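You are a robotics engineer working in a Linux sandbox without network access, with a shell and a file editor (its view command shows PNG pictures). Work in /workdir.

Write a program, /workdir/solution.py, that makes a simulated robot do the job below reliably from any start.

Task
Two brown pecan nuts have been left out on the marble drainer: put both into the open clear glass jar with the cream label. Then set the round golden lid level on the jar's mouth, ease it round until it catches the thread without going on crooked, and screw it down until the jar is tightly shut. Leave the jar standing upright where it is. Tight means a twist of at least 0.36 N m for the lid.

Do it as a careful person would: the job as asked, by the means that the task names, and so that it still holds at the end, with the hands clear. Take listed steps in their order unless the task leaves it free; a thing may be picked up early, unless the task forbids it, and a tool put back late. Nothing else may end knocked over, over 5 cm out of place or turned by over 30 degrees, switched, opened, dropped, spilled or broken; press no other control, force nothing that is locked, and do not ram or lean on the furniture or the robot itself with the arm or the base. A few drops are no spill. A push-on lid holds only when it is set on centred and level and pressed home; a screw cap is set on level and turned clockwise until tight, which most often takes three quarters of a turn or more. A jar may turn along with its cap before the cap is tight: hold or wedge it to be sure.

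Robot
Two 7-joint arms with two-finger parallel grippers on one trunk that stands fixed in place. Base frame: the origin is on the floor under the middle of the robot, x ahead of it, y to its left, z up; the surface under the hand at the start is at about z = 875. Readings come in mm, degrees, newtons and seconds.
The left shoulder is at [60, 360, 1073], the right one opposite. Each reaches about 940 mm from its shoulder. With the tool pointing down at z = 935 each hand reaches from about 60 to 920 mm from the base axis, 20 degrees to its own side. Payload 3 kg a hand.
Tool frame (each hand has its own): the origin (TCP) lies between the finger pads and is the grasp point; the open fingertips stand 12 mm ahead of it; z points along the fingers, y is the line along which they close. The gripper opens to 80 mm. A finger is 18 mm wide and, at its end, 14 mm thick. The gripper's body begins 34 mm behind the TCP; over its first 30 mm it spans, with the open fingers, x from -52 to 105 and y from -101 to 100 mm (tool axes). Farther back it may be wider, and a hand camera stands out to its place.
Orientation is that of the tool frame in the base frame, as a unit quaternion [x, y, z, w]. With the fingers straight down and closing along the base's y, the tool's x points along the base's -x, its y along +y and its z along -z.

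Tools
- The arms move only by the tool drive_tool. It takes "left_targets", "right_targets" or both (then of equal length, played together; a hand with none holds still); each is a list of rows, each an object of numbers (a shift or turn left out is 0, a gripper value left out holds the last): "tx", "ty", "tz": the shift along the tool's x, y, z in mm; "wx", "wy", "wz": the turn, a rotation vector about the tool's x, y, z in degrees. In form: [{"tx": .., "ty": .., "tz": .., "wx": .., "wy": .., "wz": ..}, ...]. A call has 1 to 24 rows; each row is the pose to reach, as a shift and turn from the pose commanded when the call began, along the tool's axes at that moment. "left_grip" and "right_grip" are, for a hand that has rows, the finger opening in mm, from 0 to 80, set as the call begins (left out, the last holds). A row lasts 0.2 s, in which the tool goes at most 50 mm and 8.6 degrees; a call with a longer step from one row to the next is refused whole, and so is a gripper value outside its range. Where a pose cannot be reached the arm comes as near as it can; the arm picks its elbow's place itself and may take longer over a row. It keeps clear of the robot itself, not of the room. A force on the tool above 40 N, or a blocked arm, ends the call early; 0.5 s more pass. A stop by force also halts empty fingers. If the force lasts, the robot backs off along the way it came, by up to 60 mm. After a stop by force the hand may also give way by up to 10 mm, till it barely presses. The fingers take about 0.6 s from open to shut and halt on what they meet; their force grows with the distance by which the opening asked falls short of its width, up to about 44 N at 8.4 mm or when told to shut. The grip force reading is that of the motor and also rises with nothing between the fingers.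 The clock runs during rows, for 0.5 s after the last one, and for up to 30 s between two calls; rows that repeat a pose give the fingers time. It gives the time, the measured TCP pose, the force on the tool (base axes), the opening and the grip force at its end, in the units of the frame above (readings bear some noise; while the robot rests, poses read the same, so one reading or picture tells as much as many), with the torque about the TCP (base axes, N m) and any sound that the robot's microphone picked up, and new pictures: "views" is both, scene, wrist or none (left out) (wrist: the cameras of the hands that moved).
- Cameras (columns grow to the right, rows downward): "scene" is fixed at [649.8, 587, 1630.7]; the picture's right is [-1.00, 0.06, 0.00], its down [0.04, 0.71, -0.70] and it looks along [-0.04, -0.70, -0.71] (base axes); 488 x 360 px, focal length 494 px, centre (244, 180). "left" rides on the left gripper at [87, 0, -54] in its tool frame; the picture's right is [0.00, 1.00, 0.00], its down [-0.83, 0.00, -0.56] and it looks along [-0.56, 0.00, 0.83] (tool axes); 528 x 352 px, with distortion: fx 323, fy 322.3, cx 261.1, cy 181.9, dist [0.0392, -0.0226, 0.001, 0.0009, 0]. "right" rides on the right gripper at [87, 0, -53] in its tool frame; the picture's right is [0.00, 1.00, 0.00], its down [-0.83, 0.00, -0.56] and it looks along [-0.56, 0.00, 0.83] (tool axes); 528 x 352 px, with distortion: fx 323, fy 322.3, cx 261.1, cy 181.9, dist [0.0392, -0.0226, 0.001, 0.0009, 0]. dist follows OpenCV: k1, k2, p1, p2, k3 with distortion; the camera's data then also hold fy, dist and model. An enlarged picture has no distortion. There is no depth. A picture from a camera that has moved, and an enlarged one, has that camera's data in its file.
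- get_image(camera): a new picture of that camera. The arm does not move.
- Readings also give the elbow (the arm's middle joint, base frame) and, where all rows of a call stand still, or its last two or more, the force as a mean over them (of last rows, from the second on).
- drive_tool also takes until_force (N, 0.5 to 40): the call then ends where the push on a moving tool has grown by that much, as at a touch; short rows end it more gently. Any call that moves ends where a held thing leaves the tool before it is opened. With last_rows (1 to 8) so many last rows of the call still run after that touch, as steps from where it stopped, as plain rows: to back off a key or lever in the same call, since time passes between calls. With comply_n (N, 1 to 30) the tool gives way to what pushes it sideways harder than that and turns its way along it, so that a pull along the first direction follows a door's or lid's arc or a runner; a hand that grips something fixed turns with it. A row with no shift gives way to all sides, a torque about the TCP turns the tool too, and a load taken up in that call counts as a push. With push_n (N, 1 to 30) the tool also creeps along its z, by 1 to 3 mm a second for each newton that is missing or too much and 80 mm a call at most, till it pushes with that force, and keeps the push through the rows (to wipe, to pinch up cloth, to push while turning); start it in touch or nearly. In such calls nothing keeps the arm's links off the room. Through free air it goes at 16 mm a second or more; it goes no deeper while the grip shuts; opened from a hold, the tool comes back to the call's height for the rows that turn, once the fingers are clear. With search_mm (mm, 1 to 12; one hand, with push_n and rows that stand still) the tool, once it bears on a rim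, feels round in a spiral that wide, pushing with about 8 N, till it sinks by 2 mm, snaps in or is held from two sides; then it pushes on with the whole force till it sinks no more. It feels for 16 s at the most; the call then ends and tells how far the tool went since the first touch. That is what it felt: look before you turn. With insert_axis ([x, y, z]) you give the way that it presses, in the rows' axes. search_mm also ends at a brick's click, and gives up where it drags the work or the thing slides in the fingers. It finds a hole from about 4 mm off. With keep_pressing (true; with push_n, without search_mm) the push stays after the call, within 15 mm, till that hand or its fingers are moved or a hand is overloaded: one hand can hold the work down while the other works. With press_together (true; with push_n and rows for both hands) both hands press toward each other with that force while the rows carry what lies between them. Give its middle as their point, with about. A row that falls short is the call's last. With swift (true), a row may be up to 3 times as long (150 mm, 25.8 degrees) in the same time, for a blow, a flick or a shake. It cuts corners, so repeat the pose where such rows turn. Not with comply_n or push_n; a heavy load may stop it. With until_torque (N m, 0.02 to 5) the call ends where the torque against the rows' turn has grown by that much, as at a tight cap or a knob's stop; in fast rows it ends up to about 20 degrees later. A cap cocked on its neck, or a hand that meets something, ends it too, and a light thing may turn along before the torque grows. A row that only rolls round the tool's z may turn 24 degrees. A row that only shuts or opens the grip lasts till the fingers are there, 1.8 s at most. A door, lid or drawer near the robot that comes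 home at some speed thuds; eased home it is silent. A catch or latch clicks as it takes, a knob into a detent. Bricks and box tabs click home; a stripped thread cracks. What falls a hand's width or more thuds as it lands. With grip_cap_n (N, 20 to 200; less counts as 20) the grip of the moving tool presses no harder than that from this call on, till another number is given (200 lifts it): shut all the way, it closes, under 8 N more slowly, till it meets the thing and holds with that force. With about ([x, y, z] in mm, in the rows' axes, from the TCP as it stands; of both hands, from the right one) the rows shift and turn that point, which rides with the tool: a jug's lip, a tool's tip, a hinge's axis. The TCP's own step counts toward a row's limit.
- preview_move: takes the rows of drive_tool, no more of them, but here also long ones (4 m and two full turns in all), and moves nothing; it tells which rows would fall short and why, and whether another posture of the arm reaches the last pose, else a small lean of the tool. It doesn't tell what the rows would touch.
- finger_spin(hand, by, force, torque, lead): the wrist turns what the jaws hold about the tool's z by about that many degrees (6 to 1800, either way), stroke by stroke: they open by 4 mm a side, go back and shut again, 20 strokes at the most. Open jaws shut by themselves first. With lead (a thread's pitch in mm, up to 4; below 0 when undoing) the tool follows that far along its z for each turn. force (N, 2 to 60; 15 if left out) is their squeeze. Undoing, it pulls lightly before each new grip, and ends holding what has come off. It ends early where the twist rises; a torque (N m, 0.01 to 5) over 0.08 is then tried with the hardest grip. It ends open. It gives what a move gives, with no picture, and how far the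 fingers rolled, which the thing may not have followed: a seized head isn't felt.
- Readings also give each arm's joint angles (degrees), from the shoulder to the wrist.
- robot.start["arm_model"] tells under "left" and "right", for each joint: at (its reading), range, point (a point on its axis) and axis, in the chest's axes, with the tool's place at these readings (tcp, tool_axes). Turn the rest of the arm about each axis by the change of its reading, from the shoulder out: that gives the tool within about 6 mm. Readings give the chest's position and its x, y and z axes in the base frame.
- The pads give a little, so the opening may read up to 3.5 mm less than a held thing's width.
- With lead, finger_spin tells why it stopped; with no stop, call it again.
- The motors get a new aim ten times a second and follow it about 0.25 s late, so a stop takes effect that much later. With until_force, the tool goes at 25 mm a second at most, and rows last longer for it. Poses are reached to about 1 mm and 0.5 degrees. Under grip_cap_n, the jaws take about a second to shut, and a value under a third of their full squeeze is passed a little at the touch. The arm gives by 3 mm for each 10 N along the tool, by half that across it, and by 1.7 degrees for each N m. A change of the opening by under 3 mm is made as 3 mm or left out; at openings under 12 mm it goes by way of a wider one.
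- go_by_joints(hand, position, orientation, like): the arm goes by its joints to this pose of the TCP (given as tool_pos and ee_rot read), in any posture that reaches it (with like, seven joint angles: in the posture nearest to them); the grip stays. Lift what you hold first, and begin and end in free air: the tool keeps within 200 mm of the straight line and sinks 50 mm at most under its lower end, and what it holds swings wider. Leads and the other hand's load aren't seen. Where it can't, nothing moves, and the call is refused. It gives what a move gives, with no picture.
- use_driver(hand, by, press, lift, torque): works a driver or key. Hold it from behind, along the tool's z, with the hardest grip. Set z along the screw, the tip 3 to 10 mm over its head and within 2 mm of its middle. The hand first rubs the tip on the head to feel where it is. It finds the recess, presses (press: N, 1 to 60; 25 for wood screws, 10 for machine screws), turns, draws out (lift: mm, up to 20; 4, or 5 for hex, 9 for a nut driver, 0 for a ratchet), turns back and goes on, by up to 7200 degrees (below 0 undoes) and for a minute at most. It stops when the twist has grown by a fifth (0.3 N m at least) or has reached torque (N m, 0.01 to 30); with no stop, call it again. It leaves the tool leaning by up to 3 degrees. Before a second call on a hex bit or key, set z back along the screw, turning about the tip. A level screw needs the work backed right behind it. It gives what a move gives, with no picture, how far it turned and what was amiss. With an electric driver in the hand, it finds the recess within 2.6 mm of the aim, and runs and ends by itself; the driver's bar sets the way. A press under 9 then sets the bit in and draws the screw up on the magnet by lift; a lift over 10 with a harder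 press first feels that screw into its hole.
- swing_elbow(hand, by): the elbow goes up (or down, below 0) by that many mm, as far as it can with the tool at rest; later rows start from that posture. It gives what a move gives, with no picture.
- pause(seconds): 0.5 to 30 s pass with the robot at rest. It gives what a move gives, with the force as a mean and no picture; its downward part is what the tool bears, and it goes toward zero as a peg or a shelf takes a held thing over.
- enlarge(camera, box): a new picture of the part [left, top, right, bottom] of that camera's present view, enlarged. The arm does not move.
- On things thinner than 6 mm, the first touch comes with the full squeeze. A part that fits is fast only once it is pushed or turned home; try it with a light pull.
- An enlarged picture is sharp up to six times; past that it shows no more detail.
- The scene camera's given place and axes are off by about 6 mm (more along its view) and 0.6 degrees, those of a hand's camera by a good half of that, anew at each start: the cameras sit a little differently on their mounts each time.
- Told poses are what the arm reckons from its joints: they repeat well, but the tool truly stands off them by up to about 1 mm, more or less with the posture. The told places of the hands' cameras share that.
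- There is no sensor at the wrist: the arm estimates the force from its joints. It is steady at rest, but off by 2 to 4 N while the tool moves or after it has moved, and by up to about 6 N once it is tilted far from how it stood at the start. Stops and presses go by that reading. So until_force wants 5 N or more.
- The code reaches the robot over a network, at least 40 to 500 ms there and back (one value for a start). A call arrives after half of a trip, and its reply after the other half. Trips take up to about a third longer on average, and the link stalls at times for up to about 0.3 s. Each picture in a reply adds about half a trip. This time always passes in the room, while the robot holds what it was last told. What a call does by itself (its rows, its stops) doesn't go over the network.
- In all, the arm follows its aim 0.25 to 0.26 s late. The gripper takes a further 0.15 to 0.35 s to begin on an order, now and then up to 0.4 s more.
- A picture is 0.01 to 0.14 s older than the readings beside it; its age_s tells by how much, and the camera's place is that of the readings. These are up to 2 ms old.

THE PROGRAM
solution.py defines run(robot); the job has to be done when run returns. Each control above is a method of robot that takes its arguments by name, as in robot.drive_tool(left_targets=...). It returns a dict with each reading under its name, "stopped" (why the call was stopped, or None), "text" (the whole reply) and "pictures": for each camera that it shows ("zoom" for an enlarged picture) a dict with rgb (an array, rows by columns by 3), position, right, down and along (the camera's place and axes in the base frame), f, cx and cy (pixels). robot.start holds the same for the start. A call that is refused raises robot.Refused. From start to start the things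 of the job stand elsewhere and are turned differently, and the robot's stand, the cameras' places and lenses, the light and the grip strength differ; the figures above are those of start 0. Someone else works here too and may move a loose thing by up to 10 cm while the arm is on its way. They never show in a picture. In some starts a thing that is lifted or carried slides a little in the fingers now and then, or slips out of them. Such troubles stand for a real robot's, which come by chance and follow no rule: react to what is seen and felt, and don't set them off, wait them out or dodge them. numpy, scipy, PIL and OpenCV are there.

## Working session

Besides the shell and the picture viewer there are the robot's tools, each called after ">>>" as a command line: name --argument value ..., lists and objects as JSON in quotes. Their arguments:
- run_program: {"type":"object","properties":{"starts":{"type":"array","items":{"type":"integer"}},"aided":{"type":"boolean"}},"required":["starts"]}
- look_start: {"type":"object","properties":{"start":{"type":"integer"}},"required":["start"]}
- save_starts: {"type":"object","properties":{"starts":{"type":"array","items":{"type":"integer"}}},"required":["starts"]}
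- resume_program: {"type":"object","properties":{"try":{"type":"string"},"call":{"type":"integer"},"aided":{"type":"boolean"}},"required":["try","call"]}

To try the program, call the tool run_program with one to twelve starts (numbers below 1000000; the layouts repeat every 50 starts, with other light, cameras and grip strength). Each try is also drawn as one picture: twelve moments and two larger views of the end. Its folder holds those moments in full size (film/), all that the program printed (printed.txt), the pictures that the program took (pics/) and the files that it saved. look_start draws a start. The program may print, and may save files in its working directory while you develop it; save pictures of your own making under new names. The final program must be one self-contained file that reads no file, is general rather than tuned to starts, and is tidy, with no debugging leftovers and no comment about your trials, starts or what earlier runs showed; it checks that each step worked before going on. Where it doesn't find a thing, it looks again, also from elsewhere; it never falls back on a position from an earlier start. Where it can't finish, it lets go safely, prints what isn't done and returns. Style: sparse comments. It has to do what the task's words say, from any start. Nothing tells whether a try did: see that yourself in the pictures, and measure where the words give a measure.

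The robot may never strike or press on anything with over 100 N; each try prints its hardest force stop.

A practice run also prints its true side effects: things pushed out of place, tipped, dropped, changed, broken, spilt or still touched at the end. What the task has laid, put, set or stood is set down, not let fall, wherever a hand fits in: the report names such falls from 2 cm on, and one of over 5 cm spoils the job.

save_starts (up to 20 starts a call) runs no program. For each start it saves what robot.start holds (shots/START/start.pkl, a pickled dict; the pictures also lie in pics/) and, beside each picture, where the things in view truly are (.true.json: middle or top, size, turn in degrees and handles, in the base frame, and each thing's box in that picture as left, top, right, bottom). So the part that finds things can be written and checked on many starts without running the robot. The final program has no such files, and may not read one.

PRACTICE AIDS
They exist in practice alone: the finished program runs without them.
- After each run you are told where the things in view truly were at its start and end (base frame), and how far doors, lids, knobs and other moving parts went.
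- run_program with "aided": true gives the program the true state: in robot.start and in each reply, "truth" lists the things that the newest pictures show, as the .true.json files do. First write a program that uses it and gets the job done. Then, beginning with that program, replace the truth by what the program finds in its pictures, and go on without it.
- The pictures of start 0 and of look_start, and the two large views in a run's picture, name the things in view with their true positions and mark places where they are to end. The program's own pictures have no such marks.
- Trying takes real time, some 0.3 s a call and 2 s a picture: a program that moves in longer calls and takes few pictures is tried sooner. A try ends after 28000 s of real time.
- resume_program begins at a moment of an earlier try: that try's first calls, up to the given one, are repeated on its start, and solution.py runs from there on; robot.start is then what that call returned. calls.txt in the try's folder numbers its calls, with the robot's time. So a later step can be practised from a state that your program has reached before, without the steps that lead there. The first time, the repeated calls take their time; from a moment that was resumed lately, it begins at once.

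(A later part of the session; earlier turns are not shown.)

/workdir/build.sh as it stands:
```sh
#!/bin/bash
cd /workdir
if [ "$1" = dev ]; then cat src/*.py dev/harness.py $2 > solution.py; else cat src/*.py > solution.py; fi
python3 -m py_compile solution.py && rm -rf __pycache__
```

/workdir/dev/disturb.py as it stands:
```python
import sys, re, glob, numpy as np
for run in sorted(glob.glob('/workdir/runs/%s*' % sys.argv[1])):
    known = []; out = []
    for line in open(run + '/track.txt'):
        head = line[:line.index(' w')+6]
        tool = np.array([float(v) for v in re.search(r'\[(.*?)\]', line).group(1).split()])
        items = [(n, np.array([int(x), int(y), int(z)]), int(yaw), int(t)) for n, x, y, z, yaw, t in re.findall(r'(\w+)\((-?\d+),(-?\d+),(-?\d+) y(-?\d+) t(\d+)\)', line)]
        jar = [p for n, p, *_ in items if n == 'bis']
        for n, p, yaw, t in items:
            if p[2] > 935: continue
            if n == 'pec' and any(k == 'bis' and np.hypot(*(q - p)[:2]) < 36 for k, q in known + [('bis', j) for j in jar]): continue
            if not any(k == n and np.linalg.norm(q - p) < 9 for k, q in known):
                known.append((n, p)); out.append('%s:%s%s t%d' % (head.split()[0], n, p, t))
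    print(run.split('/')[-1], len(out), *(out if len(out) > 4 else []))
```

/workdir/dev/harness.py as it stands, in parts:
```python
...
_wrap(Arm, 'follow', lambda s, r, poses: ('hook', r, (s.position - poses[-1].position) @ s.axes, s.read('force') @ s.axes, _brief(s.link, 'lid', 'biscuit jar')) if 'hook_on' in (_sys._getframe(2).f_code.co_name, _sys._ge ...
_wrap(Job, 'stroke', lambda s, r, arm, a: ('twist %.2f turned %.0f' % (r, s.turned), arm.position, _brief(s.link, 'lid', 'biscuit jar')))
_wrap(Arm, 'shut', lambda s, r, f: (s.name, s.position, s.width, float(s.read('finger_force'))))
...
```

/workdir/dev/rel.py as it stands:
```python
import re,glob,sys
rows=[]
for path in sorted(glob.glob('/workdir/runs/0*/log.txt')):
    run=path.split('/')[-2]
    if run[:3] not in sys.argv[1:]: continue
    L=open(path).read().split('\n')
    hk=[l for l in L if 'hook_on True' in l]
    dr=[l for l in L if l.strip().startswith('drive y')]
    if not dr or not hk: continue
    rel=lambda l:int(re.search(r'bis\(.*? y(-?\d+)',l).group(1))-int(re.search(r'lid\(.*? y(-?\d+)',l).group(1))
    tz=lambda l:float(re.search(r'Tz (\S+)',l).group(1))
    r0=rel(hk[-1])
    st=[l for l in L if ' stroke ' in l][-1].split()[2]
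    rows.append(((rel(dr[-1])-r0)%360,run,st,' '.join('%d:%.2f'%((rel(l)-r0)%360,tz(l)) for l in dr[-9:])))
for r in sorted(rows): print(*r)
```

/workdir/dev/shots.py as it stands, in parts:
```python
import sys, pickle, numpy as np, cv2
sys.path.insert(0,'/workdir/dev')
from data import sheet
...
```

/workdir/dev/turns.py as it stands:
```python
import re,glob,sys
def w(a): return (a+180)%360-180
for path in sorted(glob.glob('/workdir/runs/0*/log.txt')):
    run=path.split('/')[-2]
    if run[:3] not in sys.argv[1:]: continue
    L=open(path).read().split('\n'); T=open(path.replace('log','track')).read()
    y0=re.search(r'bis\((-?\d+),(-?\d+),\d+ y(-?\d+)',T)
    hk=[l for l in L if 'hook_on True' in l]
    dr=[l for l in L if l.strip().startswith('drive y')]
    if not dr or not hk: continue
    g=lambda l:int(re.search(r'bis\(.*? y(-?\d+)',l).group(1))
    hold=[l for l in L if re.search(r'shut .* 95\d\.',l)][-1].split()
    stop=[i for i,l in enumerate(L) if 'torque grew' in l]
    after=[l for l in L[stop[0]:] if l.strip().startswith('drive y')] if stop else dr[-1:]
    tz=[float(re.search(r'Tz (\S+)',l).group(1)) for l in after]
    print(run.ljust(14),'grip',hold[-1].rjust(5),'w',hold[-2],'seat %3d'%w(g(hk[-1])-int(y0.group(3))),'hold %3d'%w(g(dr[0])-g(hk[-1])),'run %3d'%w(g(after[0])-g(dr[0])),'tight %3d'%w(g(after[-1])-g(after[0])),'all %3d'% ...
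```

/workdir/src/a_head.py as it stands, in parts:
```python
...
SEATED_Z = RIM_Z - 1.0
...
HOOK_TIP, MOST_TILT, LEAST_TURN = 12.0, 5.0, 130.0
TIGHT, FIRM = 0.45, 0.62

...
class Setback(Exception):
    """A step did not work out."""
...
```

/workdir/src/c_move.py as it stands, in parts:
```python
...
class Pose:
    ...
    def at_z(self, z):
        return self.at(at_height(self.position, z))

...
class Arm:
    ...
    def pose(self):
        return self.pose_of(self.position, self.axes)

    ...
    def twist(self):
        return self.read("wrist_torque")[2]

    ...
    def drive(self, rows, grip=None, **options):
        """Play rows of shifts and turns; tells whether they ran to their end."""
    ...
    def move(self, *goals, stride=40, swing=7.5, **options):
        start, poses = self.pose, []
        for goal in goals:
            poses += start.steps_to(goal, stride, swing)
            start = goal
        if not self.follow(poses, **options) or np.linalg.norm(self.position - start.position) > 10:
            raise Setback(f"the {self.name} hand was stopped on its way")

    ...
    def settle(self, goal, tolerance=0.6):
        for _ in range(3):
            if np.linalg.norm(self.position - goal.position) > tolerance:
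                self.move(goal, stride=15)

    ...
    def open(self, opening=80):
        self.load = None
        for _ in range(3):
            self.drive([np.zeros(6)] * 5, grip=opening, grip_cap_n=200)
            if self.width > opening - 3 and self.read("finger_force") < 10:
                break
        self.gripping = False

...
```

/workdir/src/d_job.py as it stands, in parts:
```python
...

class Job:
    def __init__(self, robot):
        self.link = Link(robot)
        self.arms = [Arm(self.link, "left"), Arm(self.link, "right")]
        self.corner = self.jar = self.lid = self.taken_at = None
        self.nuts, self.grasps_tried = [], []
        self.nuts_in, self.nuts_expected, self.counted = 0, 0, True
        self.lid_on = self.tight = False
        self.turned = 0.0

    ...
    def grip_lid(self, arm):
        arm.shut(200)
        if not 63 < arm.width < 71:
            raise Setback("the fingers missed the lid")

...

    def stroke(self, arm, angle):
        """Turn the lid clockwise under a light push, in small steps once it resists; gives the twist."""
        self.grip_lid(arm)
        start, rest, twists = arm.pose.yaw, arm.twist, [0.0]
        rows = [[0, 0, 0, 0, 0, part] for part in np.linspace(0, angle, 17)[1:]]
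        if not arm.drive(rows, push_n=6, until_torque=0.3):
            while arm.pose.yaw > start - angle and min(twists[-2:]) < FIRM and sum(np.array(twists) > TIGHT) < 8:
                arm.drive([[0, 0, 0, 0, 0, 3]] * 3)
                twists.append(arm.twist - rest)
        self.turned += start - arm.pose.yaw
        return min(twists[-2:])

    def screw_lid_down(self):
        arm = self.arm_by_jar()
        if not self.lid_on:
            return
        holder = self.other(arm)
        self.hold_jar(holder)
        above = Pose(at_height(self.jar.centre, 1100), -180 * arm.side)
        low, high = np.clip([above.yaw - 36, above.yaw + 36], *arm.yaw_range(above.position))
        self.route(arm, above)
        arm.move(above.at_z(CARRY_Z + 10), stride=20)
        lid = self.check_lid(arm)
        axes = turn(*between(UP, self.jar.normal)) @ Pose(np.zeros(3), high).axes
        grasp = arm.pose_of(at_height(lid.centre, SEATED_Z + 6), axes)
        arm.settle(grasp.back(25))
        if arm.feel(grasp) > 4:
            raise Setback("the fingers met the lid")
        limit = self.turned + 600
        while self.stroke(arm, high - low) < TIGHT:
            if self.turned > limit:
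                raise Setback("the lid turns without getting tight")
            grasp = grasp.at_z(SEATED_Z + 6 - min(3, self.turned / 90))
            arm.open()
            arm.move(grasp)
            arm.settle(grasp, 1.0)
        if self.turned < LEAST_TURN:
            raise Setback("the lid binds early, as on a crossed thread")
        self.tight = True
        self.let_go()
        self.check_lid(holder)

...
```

```bash
cd /workdir; python3 - <<'E'
import sys
sys.path.insert(0,'/workdir/dev'); from sub import *
sub(A, 'TIGHT, FIRM = 0.45, 0.62', 'TIGHT, FIRM, HARD = 0.36, 0.6, 0.85')
sub(J, '''    def stroke(self, arm, angle):
        """Turn the lid clockwise under a light push, in small steps once it resists; gives the twist."""
        self.grip_lid(arm)
        start, rest, twists = arm.pose.yaw, arm.twist, [0.0]
        rows = [[0, 0, 0, 0, 0, part] for part in np.linspace(0, angle, 17)[1:]]
        if not arm.drive(rows, push_n=6, until_torque=0.3):
            while arm.pose.yaw > start - angle and min(twists[-2:]) < FIRM and sum(np.array(twists) > TIGHT) < 8:
                arm.drive([[0, 0, 0, 0, 0, 3]] * 3)
                twists.append(arm.twist - rest)
        self.turned += start - arm.pose.yaw
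        return min(twists[-2:])
''', '''    def stroke(self, arm, angle, twists):
        """Turn the lid clockwise under a light push; once it resists, go in small steps and note each twist."""
        self.grip_lid(arm)
        start, rest = arm.pose.yaw, arm.twist
        rows = [[0, 0, 0, 0, 0, part] for part in np.linspace(0, angle, 17)[1:]]
        if max(twists[-2:]) > TIGHT or not arm.drive(rows, push_n=6, until_torque=0.3):
            for _ in range(int(angle + arm.pose.yaw - start) // 2):
                arm.drive([[0, 0, 0, 0, 0, 2]] * 3)
                twists.append(arm.twist - rest)
                if is_tight(twists):
                    break
        self.turned += start - arm.pose.yaw
''')
sub(J, '''        limit = self.turned + 600
        while self.stroke(arm, high - low) < TIGHT:
            if self.turned > limit:
                raise Setback("the lid turns without getting tight")
            grasp = grasp.at_z(SEATED_Z + 6 - min(3, self.turned / 90))
            arm.open()
            arm.move(grasp)
            arm.settle(grasp, 1.0)
''', '''        twists = [0.0]
        for _ in range(9):
            self.stroke(arm, high - low, twists)
            if is_tight(twists):
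                break
            grasp = grasp.at_z(SEATED_Z + 6 - min(3, self.turned / 90))
            arm.open()
            arm.move(grasp)
            arm.settle(grasp, 1.0)
        else:
            raise Setback("the lid turns without getting tight")
''')
sub(J, '''class Job:
    def __init__''', '''def is_tight(twists):
    """Single readings are noisy, so the twist has to be high, or stay firm, or stay above what is asked."""
    return twists[-1] > HARD or min(twists[-3:]) > FIRM or sum(twist > TIGHT for twist in twists) >= 10


class Job:
    def __init__''')
sub(H, '''lambda s, r, arm, a: ('twist %.2f turned %.0f' % (r, s.turned)''', '''lambda s, r, arm, a, tw: ('twist %.2f turned %.0f' % (tw[-1], s.turned)''')
E
./build.sh dev
```

```text
(no output)
```

>>> run_program --starts '[151,152,153,154,155,156,157,158,163,165,168,169]' --aided true

```text
start 151: the program ran to its end; ended at 285 s after 176 calls; force stops 0; side effects: none; picture: runs/038_start151/film.png
truly, at the start (base frame, mm): pecan nut middle [685.0, -153.0, 887.0], turned 162.0 degrees; biscuit jar middle [480.0, -100.0, 930.0], turned 84.0 degrees; pecan nut middle [701.0, 97.0, 887.0], turned -50.0 degrees; spare wall tap middle [789.0, 56.0, 1162.0], turned to 0.0 degrees (shut 0.0, open 120.0); dish sponge middle [798.0, 185.0, 913.0]; dish soap bottle middle [854.0, 71.0, 967.0], turned -80.0 degrees; lid middle [650.0, -20.0, 882.0], turned -90.0 degrees; sponge caddy middle [805.0, 175.0, 896.0], turned -86.0 degrees
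truly, at the end (base frame, mm): pecan nut middle [470.0, -108.0, 890.0], turned 147.0 degrees; biscuit jar middle [480.0, -100.0, 929.0], turned 77.0 degrees; pecan nut middle [494.0, -93.0, 890.0], turned -35.0 degrees; lid middle [480.0, -100.0, 979.0], turned -6.0 degrees; spare wall tap middle [789.0, 56.0, 1162.0], turned to 0.0 degrees (shut 0.0, open 120.0); blue sink cloth middle [805.0, -66.0, 877.0], its own corners [[766.0, 69.0, 876.0], [746.0, -190.0, 876.0], [750.0, -191.0, 878.0], [776.0, 65.0, 881.0]], 51% lying open
truly, parts that move: spare wall tap turns from 0 (shut) to 120 (open) degrees: 0 at the start, 0 to 0 on the way, 0 at the end; front right burner knob turns from 0 (shut) to 160 (open) degrees: 0 at the start, 0 to 0 on the way, 0 at the end; back right burner knob turns from 0 (shut) to 160 (open) degrees: 0 at the start, 0 to 0 on the way, 0 at the end; oven lamp switch turns from 0 (shut) to 30 (open) degrees: -0 at the start, -0 to -0 on the way, -0 at the end
Both nuts are in the jar and its lid is tight.
   stroke twist 0.68 turned 271 [ 482.5 -100.2  984.8] lid(482,-100,979 y-6 t1) bis(481,-100,929 y78 t1)
seat tries 1 cpu 5.2 wall 879

start 152: the program ran to its end; ended at 263 s after 136 calls; force stops 0; side effects: none; picture: runs/038_start152/film.png
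truly, at the start (base frame, mm): pecan nut middle [691.0, -112.0, 887.0], turned 153.0 degrees; biscuit jar middle [479.0, 115.0, 930.0], turned -138.0 degrees; pecan nut middle [629.0, 162.0, 887.0], turned -61.0 degrees; spare wall tap middle [789.0, 56.0, 1162.0], turned to 0.0 degrees (shut 0.0, open 120.0); front right pan grate middle [465.0, 539.0, 886.0], turned -90.0 degrees; front right burner cap middle [465.0, 539.0, 887.0], turned -90.0 degrees; lid middle [650.0, -20.0, 882.0], turned -90.0 degrees
truly, at the end (base frame, mm): pecan nut middle [472.0, 133.0, 893.0], turned -126.0 degrees; biscuit jar middle [482.0, 115.0, 929.0], turned -138.0 degrees; pecan nut middle [495.0, 117.0, 890.0], turned -71.0 degrees; lid middle [482.0, 115.0, 979.0], turned 8.0 degrees; spare wall tap middle [789.0, 56.0, 1162.0], turned to 0.0 degrees (shut 0.0, open 120.0); dish sponge middle [798.0, 185.0, 913.0]; sponge caddy middle [805.0, 175.0, 896.0], turned -86.0 degrees
truly, parts that move: spare wall tap turns from 0 (shut) to 120 (open) degrees: 0 at the start, 0 to 0 on the way, 0 at the end; front right burner knob turns from 0 (shut) to 160 (open) degrees: 0 at the start, 0 to 0 on the way, 0 at the end; oven lamp switch turns from 0 (shut) to 30 (open) degrees: -0 at the start, -0 to -0 on the way, -0 at the end
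Both nuts are in the jar and its lid is tight.
   stroke twist 0.75 turned 265 [483.2 115.8 984.8] lid(482,116,979 y7 t1) bis(482,115,929 y-139 t0)
seat tries 1 cpu 4.9 wall 790

start 153: the program ran to its end; ended at 314 s after 175 calls; force stops 0; side effects: none; picture: runs/038_start153/film.png
truly, at the start (base frame, mm): pecan nut middle [644.0, -267.0, 887.0], turned 139.0 degrees; biscuit jar middle [499.0, -34.0, 929.0], turned 113.0 degrees; pecan nut middle [522.0, 152.0, 887.0], turned -105.0 degrees; spare wall tap middle [789.0, 6.0, 1162.0], turned to 0.0 degrees (shut 0.0, open 120.0); sink tap middle [744.0, -562.0, 1176.0], turned to 0.0 degrees (shut 0.0, open 120.0); dish sponge middle [798.0, 135.0, 913.0]; lid middle [650.0, -70.0, 882.0], turned -90.0 degrees
truly, at the end (base frame, mm): pecan nut middle [516.0, -45.0, 894.0], turned 125.0 degrees; biscuit jar middle [502.0, -34.0, 929.0], turned 112.0 degrees; pecan nut middle [495.0, -28.0, 890.0], turned -136.0 degrees; lid middle [502.0, -34.0, 979.0], turned 6.0 degrees; spare wall tap middle [789.0, 6.0, 1162.0], turned to 0.0 degrees (shut 0.0, open 120.0); sink tap middle [744.0, -562.0, 1176.0], turned to 0.0 degrees (shut 0.0, open 120.0); blue sink cloth middle [805.0, -116.0, 877.0], its own corners [[766.0, 19.0, 876.0], [746.0, -240.0, 876.0], [750.0, -241.0, 878.0], [776.0, 15.0, 881.0]], 51% lying open; dish sponge middle [798.0, 135.0, 913.0]
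truly, parts that move: spare wall tap turns from 0 (shut) to 120 (open) degrees: 0 at the start, 0 to 0 on the way, 0 at the end; sink tap turns from 0 (shut) to 120 (open) degrees: 0 at the start, 0 to 0 on the way, 0 at the end; glass stove lid turns from 0 (shut) to 93 (open) degrees: -0 at the start, -0 to -0 on the way, -0 at the end
Both nuts are in the jar and its lid is tight.
   stroke twist 0.64 turned 265 [501.6 -34.3 985.6] lid(502,-34,979 y5 t0) bis(502,-34,929 y111 t0)
seat tries 1 cpu 5.3 wall 925

start 154: the program ran to its end; ended at 350 s after 173 calls; force stops 0; side effects: none; picture: runs/038_start154/film.png
truly, at the start (base frame, mm): pecan nut middle [621.0, -247.0, 887.0], turned 57.0 degrees; biscuit jar middle [530.0, 44.0, 930.0], turned -119.0 degrees; pecan nut middle [773.0, 71.0, 887.0], turned 56.0 degrees; spare wall tap middle [839.0, 56.0, 1162.0], turned to 0.0 degrees (shut 0.0, open 120.0); lid middle [700.0, -20.0, 882.0], turned -90.0 degrees
truly, at the end (base frame, mm): pecan nut middle [546.0, 58.0, 892.0], turned 152.0 degrees; biscuit jar middle [530.0, 44.0, 929.0], turned -114.0 degrees; pecan nut middle [538.0, 29.0, 890.0], turned 36.0 degrees; lid middle [530.0, 44.0, 979.0], turned 8.0 degrees; spare wall tap middle [839.0, 56.0, 1162.0], turned to 0.0 degrees (shut 0.0, open 120.0); dish sponge middle [848.0, 185.0, 913.0]
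truly, parts that move: spare wall tap turns from 0 (shut) to 120 (open) degrees: 0 at the start, 0 to 0 on the way, 0 at the end; oven lamp switch turns from 0 (shut) to 30 (open) degrees: -0 at the start, -0 to -0 on the way, -0 at the end
While putting the nuts into the jar: no steady way to take the nut was found.
While putting the nuts into the jar: no steady way to take the nut was found.
Both nuts are in the jar and its lid is tight.
   stroke twist 0.73 turned 270 [532.4  44.8 984.5] lid(531,45,979 y5 t0) bis(531,45,929 y-116 t0)
seat tries 1 cpu 17.0 wall 905

start 155: the program ran to its end; ended at 262 s after 140 calls; force stops 0; side effects: none; picture: runs/038_start155/film.png
truly, at the start (base frame, mm): pecan nut middle [585.0, -258.0, 887.0], turned 177.0 degrees; biscuit jar middle [545.0, -76.0, 929.0], turned 46.0 degrees; pecan nut middle [685.0, 156.0, 887.0], turned -135.0 degrees; spare wall tap middle [789.0, 6.0, 1162.0], turned to 0.0 degrees (shut 0.0, open 120.0); sink tap middle [744.0, -562.0, 1176.0], turned to 0.0 degrees (shut 0.0, open 120.0)
truly, at the end (base frame, mm): pecan nut middle [558.0, -68.0, 890.0], turned 140.0 degrees; biscuit jar middle [543.0, -75.0, 929.0], turned 46.0 degrees; pecan nut middle [522.0, -87.0, 899.0], turned -58.0 degrees; lid middle [543.0, -75.0, 979.0], turned 5.0 degrees; spare wall tap middle [789.0, 6.0, 1162.0], turned to 0.0 degrees (shut 0.0, open 120.0); blue sink cloth middle [805.0, -117.0, 877.0], its own corners [[766.0, 18.0, 876.0], [746.0, -240.0, 876.0], [750.0, -241.0, 878.0], [776.0, 15.0, 881.0]], 51% lying open; dish soap bottle middle [854.0, 21.0, 967.0], turned -80.0 degrees; dish sponge middle [798.0, 135.0, 913.0]; sink tap middle [744.0, -562.0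, 1176.0], turned to 0.0 degrees (shut 0.0, open 120.0); sponge caddy middle [805.0, 125.0, 896.0], turned -86.0 degrees
truly, parts that move: spare wall tap turns from 0 (shut) to 120 (open) degrees: 0 at the start, 0 to 0 on the way, 0 at the end; sink tap turns from 0 (shut) to 120 (open) degrees: 0 at the start, 0 to 0 on the way, 0 at the end; glass stove lid turns from 0 (shut) to 93 (open) degrees: -0 at the start, -0 to -0 on the way, -0 at the end; oven lamp switch turns from 0 (shut) to 30 (open) degrees: -0 at the start, -0 to -0 on the way, -0 at the end; front right burner knob turns from 0 (shut) to 160 (open) degrees: 0 at the start, 0 to 0 on the way, 0 at the end; back right burner knob turns from 0 (shut) to 160 (open) degrees: 0 at the start, 0 to 0 on the way, 0 at the end
Both nuts are in the jar and its lid is tight.
   stroke twist 0.85 turned 269 [543.1 -74.8 984.6] lid(543,-75,979 y4 t0) bis(543,-75,929 y45 t0)
seat tries 1 cpu 6.1 wall 741

start 156: the program ran to its end; ended at 292 s after 138 calls; force stops 0; side effects: none; picture: runs/038_start156/film.png
truly, at the start (base frame, mm): pecan nut middle [703.0, -124.0, 887.0], turned -6.0 degrees; biscuit jar middle [503.0, -86.0, 929.0], turned 135.0 degrees; pecan nut middle [722.0, 63.0, 887.0], turned 13.0 degrees; spare wall tap middle [789.0, 56.0, 1162.0], turned to 0.0 degrees (shut 0.0, open 120.0); lid middle [650.0, -20.0, 882.0], turned -90.0 degrees; dish sponge middle [798.0, 185.0, 913.0]
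truly, at the end (base frame, mm): pecan nut middle [505.0, -70.0, 890.0], turned 32.0 degrees; biscuit jar middle [504.0, -87.0, 929.0], turned 134.0 degrees; pecan nut middle [506.0, -102.0, 890.0], turned -42.0 degrees; lid middle [504.0, -87.0, 979.0], turned -9.0 degrees; spare wall tap middle [789.0, 56.0, 1162.0], turned to 0.0 degrees (shut 0.0, open 120.0); blue sink cloth middle [805.0, -67.0, 877.0], its own corners [[766.0, 68.0, 876.0], [746.0, -190.0, 876.0], [750.0, -191.0, 878.0], [776.0, 65.0, 881.0]], 51% lying open
truly, parts that move: spare wall tap turns from 0 (shut) to 120 (open) degrees: 0 at the start, 0 to 0 on the way, 0 at the end
Both nuts are in the jar and its lid is tight.
   stroke twist 0.53 turned 279 [504.2 -87.2 984.4] lid(504,-87,979 y-10 t0) bis(504,-87,929 y133 t0)
seat tries 1 cpu 4.6 wall 825

start 157: the program ran to its end; ended at 347 s after 167 calls; force stops 0; side effects: none; picture: runs/038_start157/film.png
truly, at the start (base frame, mm): pecan nut middle [606.0, -190.0, 887.0], turned 82.0 degrees; biscuit jar middle [462.0, 26.0, 929.0], turned 72.0 degrees; pecan nut middle [587.0, 122.0, 887.0], turned -45.0 degrees; dish sponge middle [748.0, 235.0, 913.0]; dish soap bottle middle [804.0, 121.0, 967.0], turned -80.0 degrees; sponge caddy middle [755.0, 225.0, 896.0], turned -86.0 degrees; lid middle [600.0, 30.0, 882.0], turned -90.0 degrees; blue sink cloth middle [755.0, -17.0, 877.0], its own corners [[716.0, 118.0, 876.0], [696.0, -140.0, 876.0], [700.0, -141.0, 878.0], [726.0, 115.0, 881.0]], 51% lying open
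truly, at the end (base frame, mm): pecan nut middle [476.0, 37.0, 890.0], turned 137.0 degrees; biscuit jar middle [461.0, 31.0, 929.0], turned 72.0 degrees; pecan nut middle [456.0, 21.0, 890.0], turned -43.0 degrees; lid middle [461.0, 31.0, 979.0], turned 6.0 degrees; spare wall tap middle [739.0, 106.0, 1162.0], turned to 0.0 degrees (shut 0.0, open 120.0); blue sink cloth middle [755.0, -17.0, 877.0], its own corners [[716.0, 118.0, 876.0], [696.0, -140.0, 876.0], [700.0, -141.0, 878.0], [726.0, 115.0, 881.0]], 51% lying open; dish sponge middle [748.0, 235.0, 913.0]
truly, parts that move: spare wall tap turns from 0 (shut) to 120 (open) degrees: 0 at the start, 0 to 0 on the way, 0 at the end
Both nuts are in the jar and its lid is tight.
   stroke twist 0.70 turned 270 [461.6  30.6 986.1] lid(462,30,979 y5 t0) bis(461,30,929 y71 t0)
seat tries 1 cpu 5.0 wall 954

start 158: the program ran to its end; ended at 284 s after 140 calls; force stops 0; side effects: none; picture: runs/038_start158/film.png
truly, at the start (base frame, mm): pecan nut middle [656.0, -256.0, 887.0], turned 1.0 degrees; biscuit jar middle [518.0, -107.0, 929.0], turned 162.0 degrees; pecan nut middle [720.0, 139.0, 887.0], turned -90.0 degrees; spare wall tap middle [789.0, 56.0, 1162.0], turned to 0.0 degrees (shut 0.0, open 120.0); dish sponge middle [798.0, 185.0, 913.0]; sponge caddy middle [805.0, 175.0, 896.0], turned -86.0 degrees; dish soap bottle middle [854.0, 71.0, 967.0], turned -80.0 degrees; lid middle [650.0, -20.0, 882.0], turned -90.0 degrees; back right pan grate middle [685.0, 539.0, 886.0], turned -90.0 degrees; back right burner cap middle [685.0, 539.0, 887.0], turned -90.0 degrees
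truly, at the end (base frame, mm): pecan nut middle [514.0, -116.0, 890.0], turned -9.0 degrees; biscuit jar middle [521.0, -107.0, 929.0], turned 162.0 degrees; pecan nut middle [542.0, -104.0, 892.0], turned -79.0 degrees; lid middle [521.0, -107.0, 979.0], turned 7.0 degrees; spare wall tap middle [789.0, 56.0, 1162.0], turned to 0.0 degrees (shut 0.0, open 120.0); blue sink cloth middle [805.0, -67.0, 877.0], its own corners [[766.0, 68.0, 876.0], [746.0, -190.0, 876.0], [750.0, -191.0, 878.0], [776.0, 65.0, 881.0]], 51% lying open
truly, parts that move: spare wall tap turns from 0 (shut) to 120 (open) degrees: 0 at the start, 0 to 0 on the way, 0 at the end; front right burner knob turns from 0 (shut) to 160 (open) degrees: 0 at the start, 0 to 0 on the way, 0 at the end; back right burner knob turns from 0 (shut) to 160 (open) degrees: 0 at the start, 0 to 0 on the way, 0 at the end; oven knob turns from 0 (shut) to 170 (open) degrees: 0 at the start, 0 to 0 on the way, 0 at the end; oven lamp switch turns from 0 (shut) to 30 (open) degrees: -0 at the start, -0 to -0 on the way, -0 at the end
Both nuts are in the jar and its lid is tight.
   stroke twist 0.71 turned 267 [ 521.5 -107.3  985.5] lid(521,-107,979 y6 t0) bis(521,-107,929 y161 t0)
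seat tries 1 cpu 5.5 wall 836

start 163: the program ran to its end; ended at 263 s after 141 calls; force stops 0; side effects: none; picture: runs/038_start163/film.png
truly, at the start (base frame, mm): pecan nut middle [642.0, -155.0, 887.0], turned 155.0 degrees; biscuit jar middle [476.0, 18.0, 929.0], turned 152.0 degrees; pecan nut middle [606.0, 170.0, 887.0], turned -152.0 degrees; dish sponge middle [748.0, 135.0, 913.0]; sponge caddy middle [755.0, 125.0, 896.0], turned -86.0 degrees; back right pan grate middle [635.0, 489.0, 886.0], turned -90.0 degrees; lid middle [600.0, -70.0, 882.0], turned -90.0 degrees; back right burner cap middle [635.0, 489.0, 887.0], turned -90.0 degrees; dish soap bottle middle [804.0, 21.0, 967.0], turned -80.0 degrees; blue sink cloth middle [755.0, -117.0, 877.0], its own corners [[716.0, 18.0, 876.0], [696.0, -240.0, 876.0], [700.0, -241.0, 878.0], [726.0, 15.0, 881.0]], 51% lying open; front right pan grate middle [415.0, 489.0, 886.0], turned -90.0 degrees; front right burner cap middle [415.0, 489.0, 887.0], turned -90.0 degrees
truly, at the end (base frame, mm): pecan nut middle [474.0, -4.0, 890.0], turned 176.0 degrees; biscuit jar middle [478.0, 17.0, 929.0], turned 155.0 degrees; pecan nut middle [473.0, 25.0, 890.0], turned -154.0 degrees; lid middle [478.0, 17.0, 979.0], turned 8.0 degrees; front right pan grate middle [415.0, 489.0, 886.0], turned -90.0 degrees; front right burner knob middle [270.0, 447.0, 878.0], turned to 0.0 degrees (shut 0.0, open 160.0); front right burner cap middle [415.0, 489.0, 887.0], turned -90.0 degrees; back right burner knob middle [270.0, 532.0, 878.0], turned to 0.0 degrees (shut 0.0, open 160.0); spare wall tap middle [739.0, 6.0, 1162.0], turned to 0.0 degrees (shut 0.0, open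 120.0); oven knob middle [270.0, 615.0, 878.0], turned to 0.0 degrees (shut 0.0, open 170.0); dish sponge middle [748.0, 135.0, 913.0]; glass stove lid middle [577.0, 607.0, 918.0], turned to -0.0 degrees (shut 0.0, open 93.0); sponge caddy middle [755.0, 125.0, 896.0], turned -86.0 degrees; back left burner knob middle [270.0, 697.0, 878.0], turned to 0.0 degrees (shut 0.0, open 160.0); blue sink cloth middle [755.0, -117.0, 877.0], its own corners [[716.0, 18.0, 876.0], [696.0, -240.0, 876.0], [700.0, -241.0, 878.0], [726.0, 15.0, 881.0]], 51% lying open; dish soap bottle middle [804.0, 21.0, 967.0], turned -80.0 degrees
truly, parts that move: front right burner knob turns from 0 (shut) to 160 (open) degrees: 0 at the start, 0 to 0 on the way, 0 at the end; back right burner knob turns from 0 (shut) to 160 (open) degrees: 0 at the start, 0 to 0 on the way, 0 at the end; oven knob turns from 0 (shut) to 170 (open) degrees: 0 at the start, 0 to 0 on the way, 0 at the end; glass stove lid turns from 0 (shut) to 93 (open) degrees: -0 at the start, -0 to -0 on the way, -0 at the end; back left burner knob turns from 0 (shut) to 160 (open) degrees: 0 at the start, 0 to 0 on the way, 0 at the end; oven lamp switch turns from 0 (shut) to 30 (open) degrees: -0 at the start, -0 to -0 on the way, -0 at the end; spare wall tap turns from 0 (shut) to 120 (open) degrees: 0 at the start, 0 to 0 on the way, 0 at the end
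Both nuts are in the jar and its lid is tight.
   stroke twist 0.72 turned 267 [480.5  17.  984.4] lid(479,17,979 y6 t0) bis(479,17,929 y153 t0)
seat tries 1 cpu 4.7 wall 722

start 165: the program ran to its end; ended at 245 s after 138 calls; force stops 0; side effects: none; picture: runs/038_start165/film.png
truly, at the start (base frame, mm): pecan nut middle [636.0, -242.0, 887.0], turned -77.0 degrees; biscuit jar middle [486.0, -198.0, 929.0], turned -83.0 degrees; pecan nut middle [658.0, 67.0, 887.0], turned -36.0 degrees; spare wall tap middle [789.0, 6.0, 1162.0], turned to 0.0 degrees (shut 0.0, open 120.0); sink tap middle [744.0, -562.0, 1176.0], turned to 0.0 degrees (shut 0.0, open 120.0); lid middle [650.0, -70.0, 882.0], turned -90.0 degrees; dish sponge middle [798.0, 135.0, 913.0]; dish soap bottle middle [854.0, 21.0, 967.0], turned -80.0 degrees; sponge caddy middle [805.0, 125.0, 896.0], turned -86.0 degrees
truly, at the end (base frame, mm): pecan nut middle [481.0, -202.0, 890.0], turned -69.0 degrees; biscuit jar middle [489.0, -199.0, 929.0], turned -84.0 degrees; pecan nut middle [506.0, -195.0, 890.0], turned -69.0 degrees; lid middle [489.0, -199.0, 979.0], turned 7.0 degrees; blue sink cloth middle [805.0, -116.0, 877.0], its own corners [[766.0, 19.0, 876.0], [746.0, -240.0, 876.0], [750.0, -241.0, 878.0], [776.0, 15.0, 881.0]], 51% lying open; spare wall tap middle [789.0, 6.0, 1162.0], turned to 0.0 degrees (shut 0.0, open 120.0)
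truly, parts that move: spare wall tap turns from 0 (shut) to 120 (open) degrees: 0 at the start, 0 to 0 on the way, 0 at the end; sink tap turns from 0 (shut) to 120 (open) degrees: 0 at the start, 0 to 0 on the way, 0 at the end; glass stove lid turns from 0 (shut) to 93 (open) degrees: -0 at the start, -0 to -0 on the way, -0 at the end
Both nuts are in the jar and its lid is tight.
   stroke twist 0.64 turned 269 [ 487.5 -199.   984.7] lid(488,-199,979 y6 t0) bis(488,-199,929 y-85 t0)
seat tries 1 cpu 4.5 wall 697

start 168: the program ran to its end; ended at 266 s after 138 calls; force stops 0; side effects: none; picture: runs/038_start168/film.png
truly, at the start (base frame, mm): pecan nut middle [628.0, -122.0, 887.0], turned 84.0 degrees; biscuit jar middle [521.0, 84.0, 929.0], turned -145.0 degrees; pecan nut middle [626.0, 164.0, 887.0], turned 68.0 degrees; spare wall tap middle [789.0, 56.0, 1162.0], turned to 0.0 degrees (shut 0.0, open 120.0); back right pan grate middle [685.0, 539.0, 886.0], turned -90.0 degrees; back right burner cap middle [685.0, 539.0, 887.0], turned -90.0 degrees; front right pan grate middle [465.0, 539.0, 886.0], turned -90.0 degrees; front right burner cap middle [465.0, 539.0, 887.0], turned -90.0 degrees; dish sponge middle [798.0, 185.0, 913.0]; glass stove lid middle [627.0, 657.0, 918.0], turned to -0.0 degrees (shut 0.0, open 93.0); sponge caddy middle [805.0, 175.0, 896.0], turned -86.0 degrees
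truly, at the end (base frame, mm): pecan nut middle [506.0, 94.0, 890.0], turned 61.0 degrees; biscuit jar middle [521.0, 82.0, 929.0], turned -143.0 degrees; pecan nut middle [529.0, 81.0, 890.0], turned 70.0 degrees; lid middle [521.0, 82.0, 979.0], turned 6.0 degrees; front right burner knob middle [320.0, 497.0, 878.0], turned to 0.0 degrees (shut 0.0, open 160.0); front right pan grate middle [465.0, 539.0, 886.0], turned -90.0 degrees; back right burner knob middle [320.0, 582.0, 878.0], turned to 0.0 degrees (shut 0.0, open 160.0); front right burner cap middle [465.0, 539.0, 887.0], turned -90.0 degrees; spare wall tap middle [789.0, 56.0, 1162.0], turned to 0.0 degrees (shut 0.0, open 120.0); oven knob middle [320.0, 665.0, 878.0], turned to 0.0 degrees (shut 0.0, open 170.0); dish sponge middle [798.0, 185.0, 913.0]; sponge caddy middle [805.0, 175.0, 896.0], turned -86.0 degrees; dish soap bottle middle [854.0, 71.0, 967.0], turned -80.0 degrees; blue sink cloth middle [805.0, -67.0, 877.0], its own corners [[766.0, 68.0, 876.0], [746.0, -190.0, 876.0], [750.0, -191.0, 878.0], [776.0, 65.0, 881.0]], 51% lying open; back left burner knob middle [320.0, 747.0, 878.0], turned to 0.0 degrees (shut 0.0, open 160.0)
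truly, parts that move: spare wall tap turns from 0 (shut) to 120 (open) degrees: 0 at the start, 0 to 0 on the way, 0 at the end; glass stove lid turns from 0 (shut) to 93 (open) degrees: -0 at the start, -0 to -0 on the way, -0 at the end; front right burner knob turns from 0 (shut) to 160 (open) degrees: 0 at the start, 0 to 0 on the way, 0 at the end; back right burner knob turns from 0 (shut) to 160 (open) degrees: 0 at the start, 0 to 0 on the way, 0 at the end; oven knob turns from 0 (shut) to 170 (open) degrees: 0 at the start, 0 to 0 on the way, 0 at the end; back left burner knob turns from 0 (shut) to 160 (open) degrees: 0 at the start, 0 to 0 on the way, 0 at the end; oven lamp switch turns from 0 (shut) to 30 (open) degrees: -0 at the start, -0 to -0 on the way, -0 at the end
Both nuts are in the jar and its lid is tight.
   stroke twist 0.74 turned 271 [522.1  81.1 985.4] lid(521,82,979 y4 t0) bis(521,82,929 y-145 t0)
seat tries 1 cpu 5.0 wall 716

start 169: the program ran to its end; ended at 255 s after 132 calls; force stops 0; side effects: none; picture: runs/038_start169/film.png
truly, at the start (base frame, mm): pecan nut middle [513.0, -136.0, 887.0], turned 126.0 degrees; biscuit jar middle [478.0, -42.0, 930.0], turned 59.0 degrees; pecan nut middle [498.0, 103.0, 887.0], turned -16.0 degrees; lid middle [650.0, -20.0, 882.0], turned -90.0 degrees
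truly, at the end (base frame, mm): pecan nut middle [491.0, -51.0, 890.0], turned -40.0 degrees; biscuit jar middle [479.0, -42.0, 930.0], turned 56.0 degrees; pecan nut middle [484.0, -23.0, 891.0], turned 0.0 degrees; lid middle [481.0, -42.0, 980.0], turned 2.0 degrees; spare wall tap middle [789.0, 56.0, 1162.0], turned to 0.0 degrees (shut 0.0, open 120.0); blue sink cloth middle [805.0, -66.0, 877.0], its own corners [[766.0, 69.0, 876.0], [746.0, -190.0, 876.0], [750.0, -191.0, 878.0], [776.0, 65.0, 881.0]], 51% lying open
truly, parts that move: front right burner knob turns from 0 (shut) to 160 (open) degrees: 0 at the start, 0 to 0 on the way, 0 at the end; spare wall tap turns from 0 (shut) to 120 (open) degrees: 0 at the start, 0 to 0 on the way, 0 at the end
Both nuts are in the jar and its lid is tight.
   stroke twist 0.65 turned 273 [480.8 -42.8 984.9] lid(480,-42,980 y1 t1) bis(479,-42,930 y55 t1)
seat tries 1 cpu 6.2 wall 719
```

```bash
cd /workdir; python3 dev/rel.py 038; python3 dev/turns.py 038 | cut -c1-85; python3 dev/disturb.py 038; sed -n '/count_nuts 1/,/count_nuts 2/p' runs/038_start154/log.txt | cut -c1-170; sed -n '1,/count_nuts 1/p' runs/038_start154/log.txt | cut -c1-170
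```

```text
263 038_start152 0.75 251:-0.16 251:0.33 253:0.34 255:0.47 257:0.47 258:0.59 259:0.66 261:0.68 263:0.74
263 038_start153 0.64 248:0.30 250:0.43 252:0.51 254:0.50 256:0.59 258:0.55 260:0.71 261:0.65 263:0.62
264 038_start163 0.72 250:0.31 252:0.29 254:0.23 256:0.41 258:0.44 259:0.49 260:0.57 263:0.67 264:0.63
265 038_start169 0.65 257:0.33 259:0.45 260:0.40 262:0.43 263:0.39 263:0.22 264:0.33 264:0.53 265:0.52
266 038_start158 0.71 251:0.24 253:0.40 255:0.29 257:0.43 259:0.42 261:0.47 263:0.54 264:0.58 266:0.60
266 038_start168 0.74 252:0.39 254:0.30 256:0.35 257:0.45 259:0.47 261:0.47 262:0.61 264:0.62 266:0.70
267 038_start155 0.85 252:0.33 254:0.43 255:0.23 257:0.52 259:0.44 261:0.46 263:0.62 265:0.69 267:0.84
268 038_start154 0.73 252:0.33 254:0.30 256:0.28 258:0.40 260:0.46 262:0.50 264:0.66 266:0.61 268:0.68
268 038_start165 0.64 253:0.18 255:0.37 257:0.37 259:0.55 261:0.47 263:0.57 265:0.60 267:0.69 268:0.63
269 038_start157 0.70 254:0.35 256:0.33 257:0.45 260:0.47 261:0.64 263:0.53 265:0.71 267:0.76 269:0.70
270 038_start151 0.68 255:0.26 257:0.27 259:0.37 261:0.40 263:0.38 264:0.50 266:0.56 268:0.65 270:0.58
270 038_start156 0.53 261:0.44 263:0.46 265:0.53 267:0.43 269:0.50 270:0.77 270:0.67 270:0.45 270:0.58
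038_start151   grip  30.8 w 78.0 seat   0 hold  -4 run   0 tight  -2 all  -6 -0.21 -0
038_start152   grip  37.1 w 77.5 seat   1 hold  -1 run   1 tight  -2 all  -1 -0.16 0.
038_start153   grip  28.6 w 78.8 seat   0 hold   0 run   0 tight  -2 all  -2 0.07 0.0
038_start154   grip  40.4 w 79.1 seat   0 hold   4 run   0 tight  -1 all   3 -0.07 -0
038_start155   grip  32.1 w 77.4 seat   1 hold  -1 run   0 tight  -1 all  -1 -0.14 0.
038_start156   grip  28.5 w 77.0 seat   0 hold   0 run   0 tight  -2 all  -2 -0.30 0.
038_start157   grip  37.5 w 77.5 seat   0 hold   0 run   0 tight  -1 all  -1 0.00 0.0
038_start158   grip  23.0 w 77.7 seat   0 hold   0 run   0 tight  -1 all  -1 -0.20 0.
038_start163   grip  43.1 w 79.1 seat   0 hold   2 run   0 tight  -1 all   1 -0.19 0.
038_start165   grip  37.2 w 78.8 seat   0 hold  -1 run   0 tight  -1 all  -2 -0.31 0.
038_start168   grip  23.2 w 78.9 seat   0 hold   1 run   1 tight  -2 all   0 -0.25 0.
038_start169   grip  34.2 w 79.3 seat   0 hold  -2 run   0 tight  -2 all  -4 -0.27 0.
038_start151 4
038_start152 4
038_start153 4
038_start154 4
038_start155 4
038_start156 4
038_start157 4
038_start158 4
038_start163 4
038_start165 4
038_start168 4
038_start169 4
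   count_nuts 1 1.0
   plan_grasp right [ 615.  -239.8  890. ] 67 0 46 room 157.2
   change_posture left [ 330.  440. 1200.] [-18. -51.   1. 143.   1.  88. -18.]
#60 t=129.0 look r [ 614. -240. 1024.] y67 l-0 w46 q3 11: lid[ 0.3  2.1 -0.3](0.53) nut[-0.7  0.2](0.81)y2
   plan_grasp right [ 620.3 -246.8  890. ] 59 0 46 room 160.8
#63 t=136.2 look r [ 620. -247.  934.] y59 l-0 w46 q3 9: nut[-0.8  0.1](0.81)y4
   shut right [ 620.1 -246.8  890.1] 21.3 19.0
#71 t=151.8 look r [ 532.   45. 1025.] y59 l-0 w21 q3 22: ring[-1.  -0.2](1.00)
   #74 fit in put_nut_in ring[-1.1  0.1](0.57) moved [-0.2  0.3  0.2] tilt [0.2 1.4]
#79 t=166.8 look l [ 596.   43. 1064.] y0 l-18 w79 q3 32: ring[0.9 0.9](0.90) lid[1.  0.4 0.2](0.89)
   count_nuts 2 2.07
#3 t=4.8 look l [ 450.   -0. 1230.] y0 l-0 w80 q3 19: ring[-3.2  2.3](1.00) lid[-4.5  2.7 -0.4](0.94) nut[-6.   7.2](0.78)y10 nut[-6.2  1.4](1.00)y0
#6 t=11.9 look l [ 528.   46. 1040.] y-170 l0 w80 q3 13: ring[4.4 0.1](1.00)
#8 t=15.8 look l [ 535.   45. 1040.] y-85 l-0 w80 q3 11: ring[1.6 5. ](1.00) lid[ 0.4  5.2 -0.9](0.93)
#10 t=19.7 look l [ 532.   48. 1040.] y-0 l0 w80 q3 8: ring[-3.4  2.7](1.00) lid[-5.4  3.  -1.2](0.93) nut[-7.3  1.3](1.00)y-2
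#14 t=30.1 look r [ 531.   45. 1040.] y170 l0 w80 q3 6: ring[3.  1.4](1.00)
#16 t=34.0 look r [ 534.   45. 1040.] y85 l-0 w80 q3 16: ring[ 0.5 -2.8](0.96)
#18 t=37.8 look r [ 531.   41. 1040.] y0 l0 w80 q3 25: ring[-4.4 -0.7](1.00) lid[ 2.9 -3.1  1.1](0.94) nut[ 7.  -0.8](1.00)y-1
   get_ready [array([-1.5,  4. , -0.4]), array([ 1.3, -0.4,  7.6])] ring[-1.   0.7](1.00) [0.2 1.3 0. ]
   plan_grasp right [780.   70.2 896.6] 55 24 46 room 5.1
#20 t=41.8 look r [ 748.   23. 1025.] y55 l24 w46 q3 10: nut[-0.8 -0.5](0.92)y5
   plan_grasp right [772.2  70.5 892.6] -17 24 62 room 8.4
   plan_grasp right [772.2  70.5 892.6] -17 24 62 room 8.4
#22 t=46.6 look r [ 715.   89. 1025.] y-17 l24 w62 q3 40: lid[-1.   0.3  0.3](0.49) nut[-0.6 -0.3](0.94)y-1
   plan_grasp right [772.4  70.7 896.6] 55 24 46 room 6.6
   plan_grasp right [772.4  70.7 896.6] 55 24 46 room 6.6
#24 t=51.5 look r [ 740.   24. 1025.] y55 l24 w46 q3 11: nut[-0.8 -0.1](0.92)y4
   plan_grasp right [772.2  70.9 892.6] -18 24 62 room 8.2
   plan_grasp right [772.2  70.9 892.6] -18 24 62 room 8.2
#26 t=56.3 look r [ 716.   89. 1025.] y-18 l24 w62 q3 39: lid[-1.3  0.4  0.3](0.50) nut[-0.7 -0.3](0.92)y-0
   plan_grasp right [772.3  70.7 896.6] 56 24 46 room 6.5
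While putting the nuts into the jar: no steady way to take the nut was found.
   plan_grasp right [772.3  70.7 896.6] 56 24 46 room 6.5
#28 t=61.1 look r [ 740.   22. 1026.] y56 l24 w46 q3 9: nut[-0.6 -0. ](0.92)y4
   plan_grasp left [772.4  71.  892.2] -18 18 62 room 8.1
   plan_grasp left [772.4  71.  892.2] -18 18 62 room 8.1
   change_posture right [ 330. -440. 1200.] [-18. -51.   1. 142.   1.  88. -18.]
#32 t=73.6 look l [ 730.   83. 1024.] y-18 l18 w62 q3 6: lid[ 0.2  1.4 -0.1](0.54) nut[0.5 0.4](0.93)y-0
   plan_grasp left [773.5  71.4 896.6] 50 24 46 room 7.1
   plan_grasp left [773.5  71.4 896.6] 50 24 46 room 7.1
#34 t=78.3 look l [ 736.   28. 1025.] y49 l24 w46 q3 24: nut[-0.1 -0.1](0.92)y3
   plan_grasp left [772.9  70.9 892.2] -19 18 62 room 7.0
   plan_grasp left [772.9  70.9 892.2] -19 18 62 room 7.0
#36 t=83.0 look l [ 732.   85. 1025.] y-19 l18 w62 q3 4: lid[-0.2  1.4 -0. ](0.53) nut[0.2 0.2](0.88)y0
   plan_grasp left [773.2  71.2 896.6] 50 24 46 room 7.1
While putting the nuts into the jar: no steady way to take the nut was found.
   plan_grasp left [773.2  71.2 896.6] 50 24 46 room 7.1
#38 t=87.6 look l [ 736.   27. 1024.] y50 l24 w46 q3 23: nut[-0.1 -0.1](0.92)y4
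   plan_grasp left [772.9  70.9 896.6] 54 24 46 room 7.1
#41 t=94.7 look l [762.  56. 938.] y54 l24 w46 q3 25: nut[0.2 0. ](0.92)y6
   shut left [773.2  71.4 896.3] 21.3 17.9
#49 t=109.8 look l [ 530.   44. 1024.] y53 l-0 w21 q3 19: ring[0.3 1. ](0.79) lid[ 0.1  0.5 -0.1](0.58)
   #52 fit in put_nut_in ring[0.2 0.6](0.58) moved [-0.2 -0.3  0.1] tilt [0.2 1.4]
#56 t=119.0 look l [ 570.   98. 1065.] y53 l-18 w79 q3 22: ring[0.5 0.6](0.86) lid[0.1 1.  0.2](0.74)
   count_nuts 1 1.0
```

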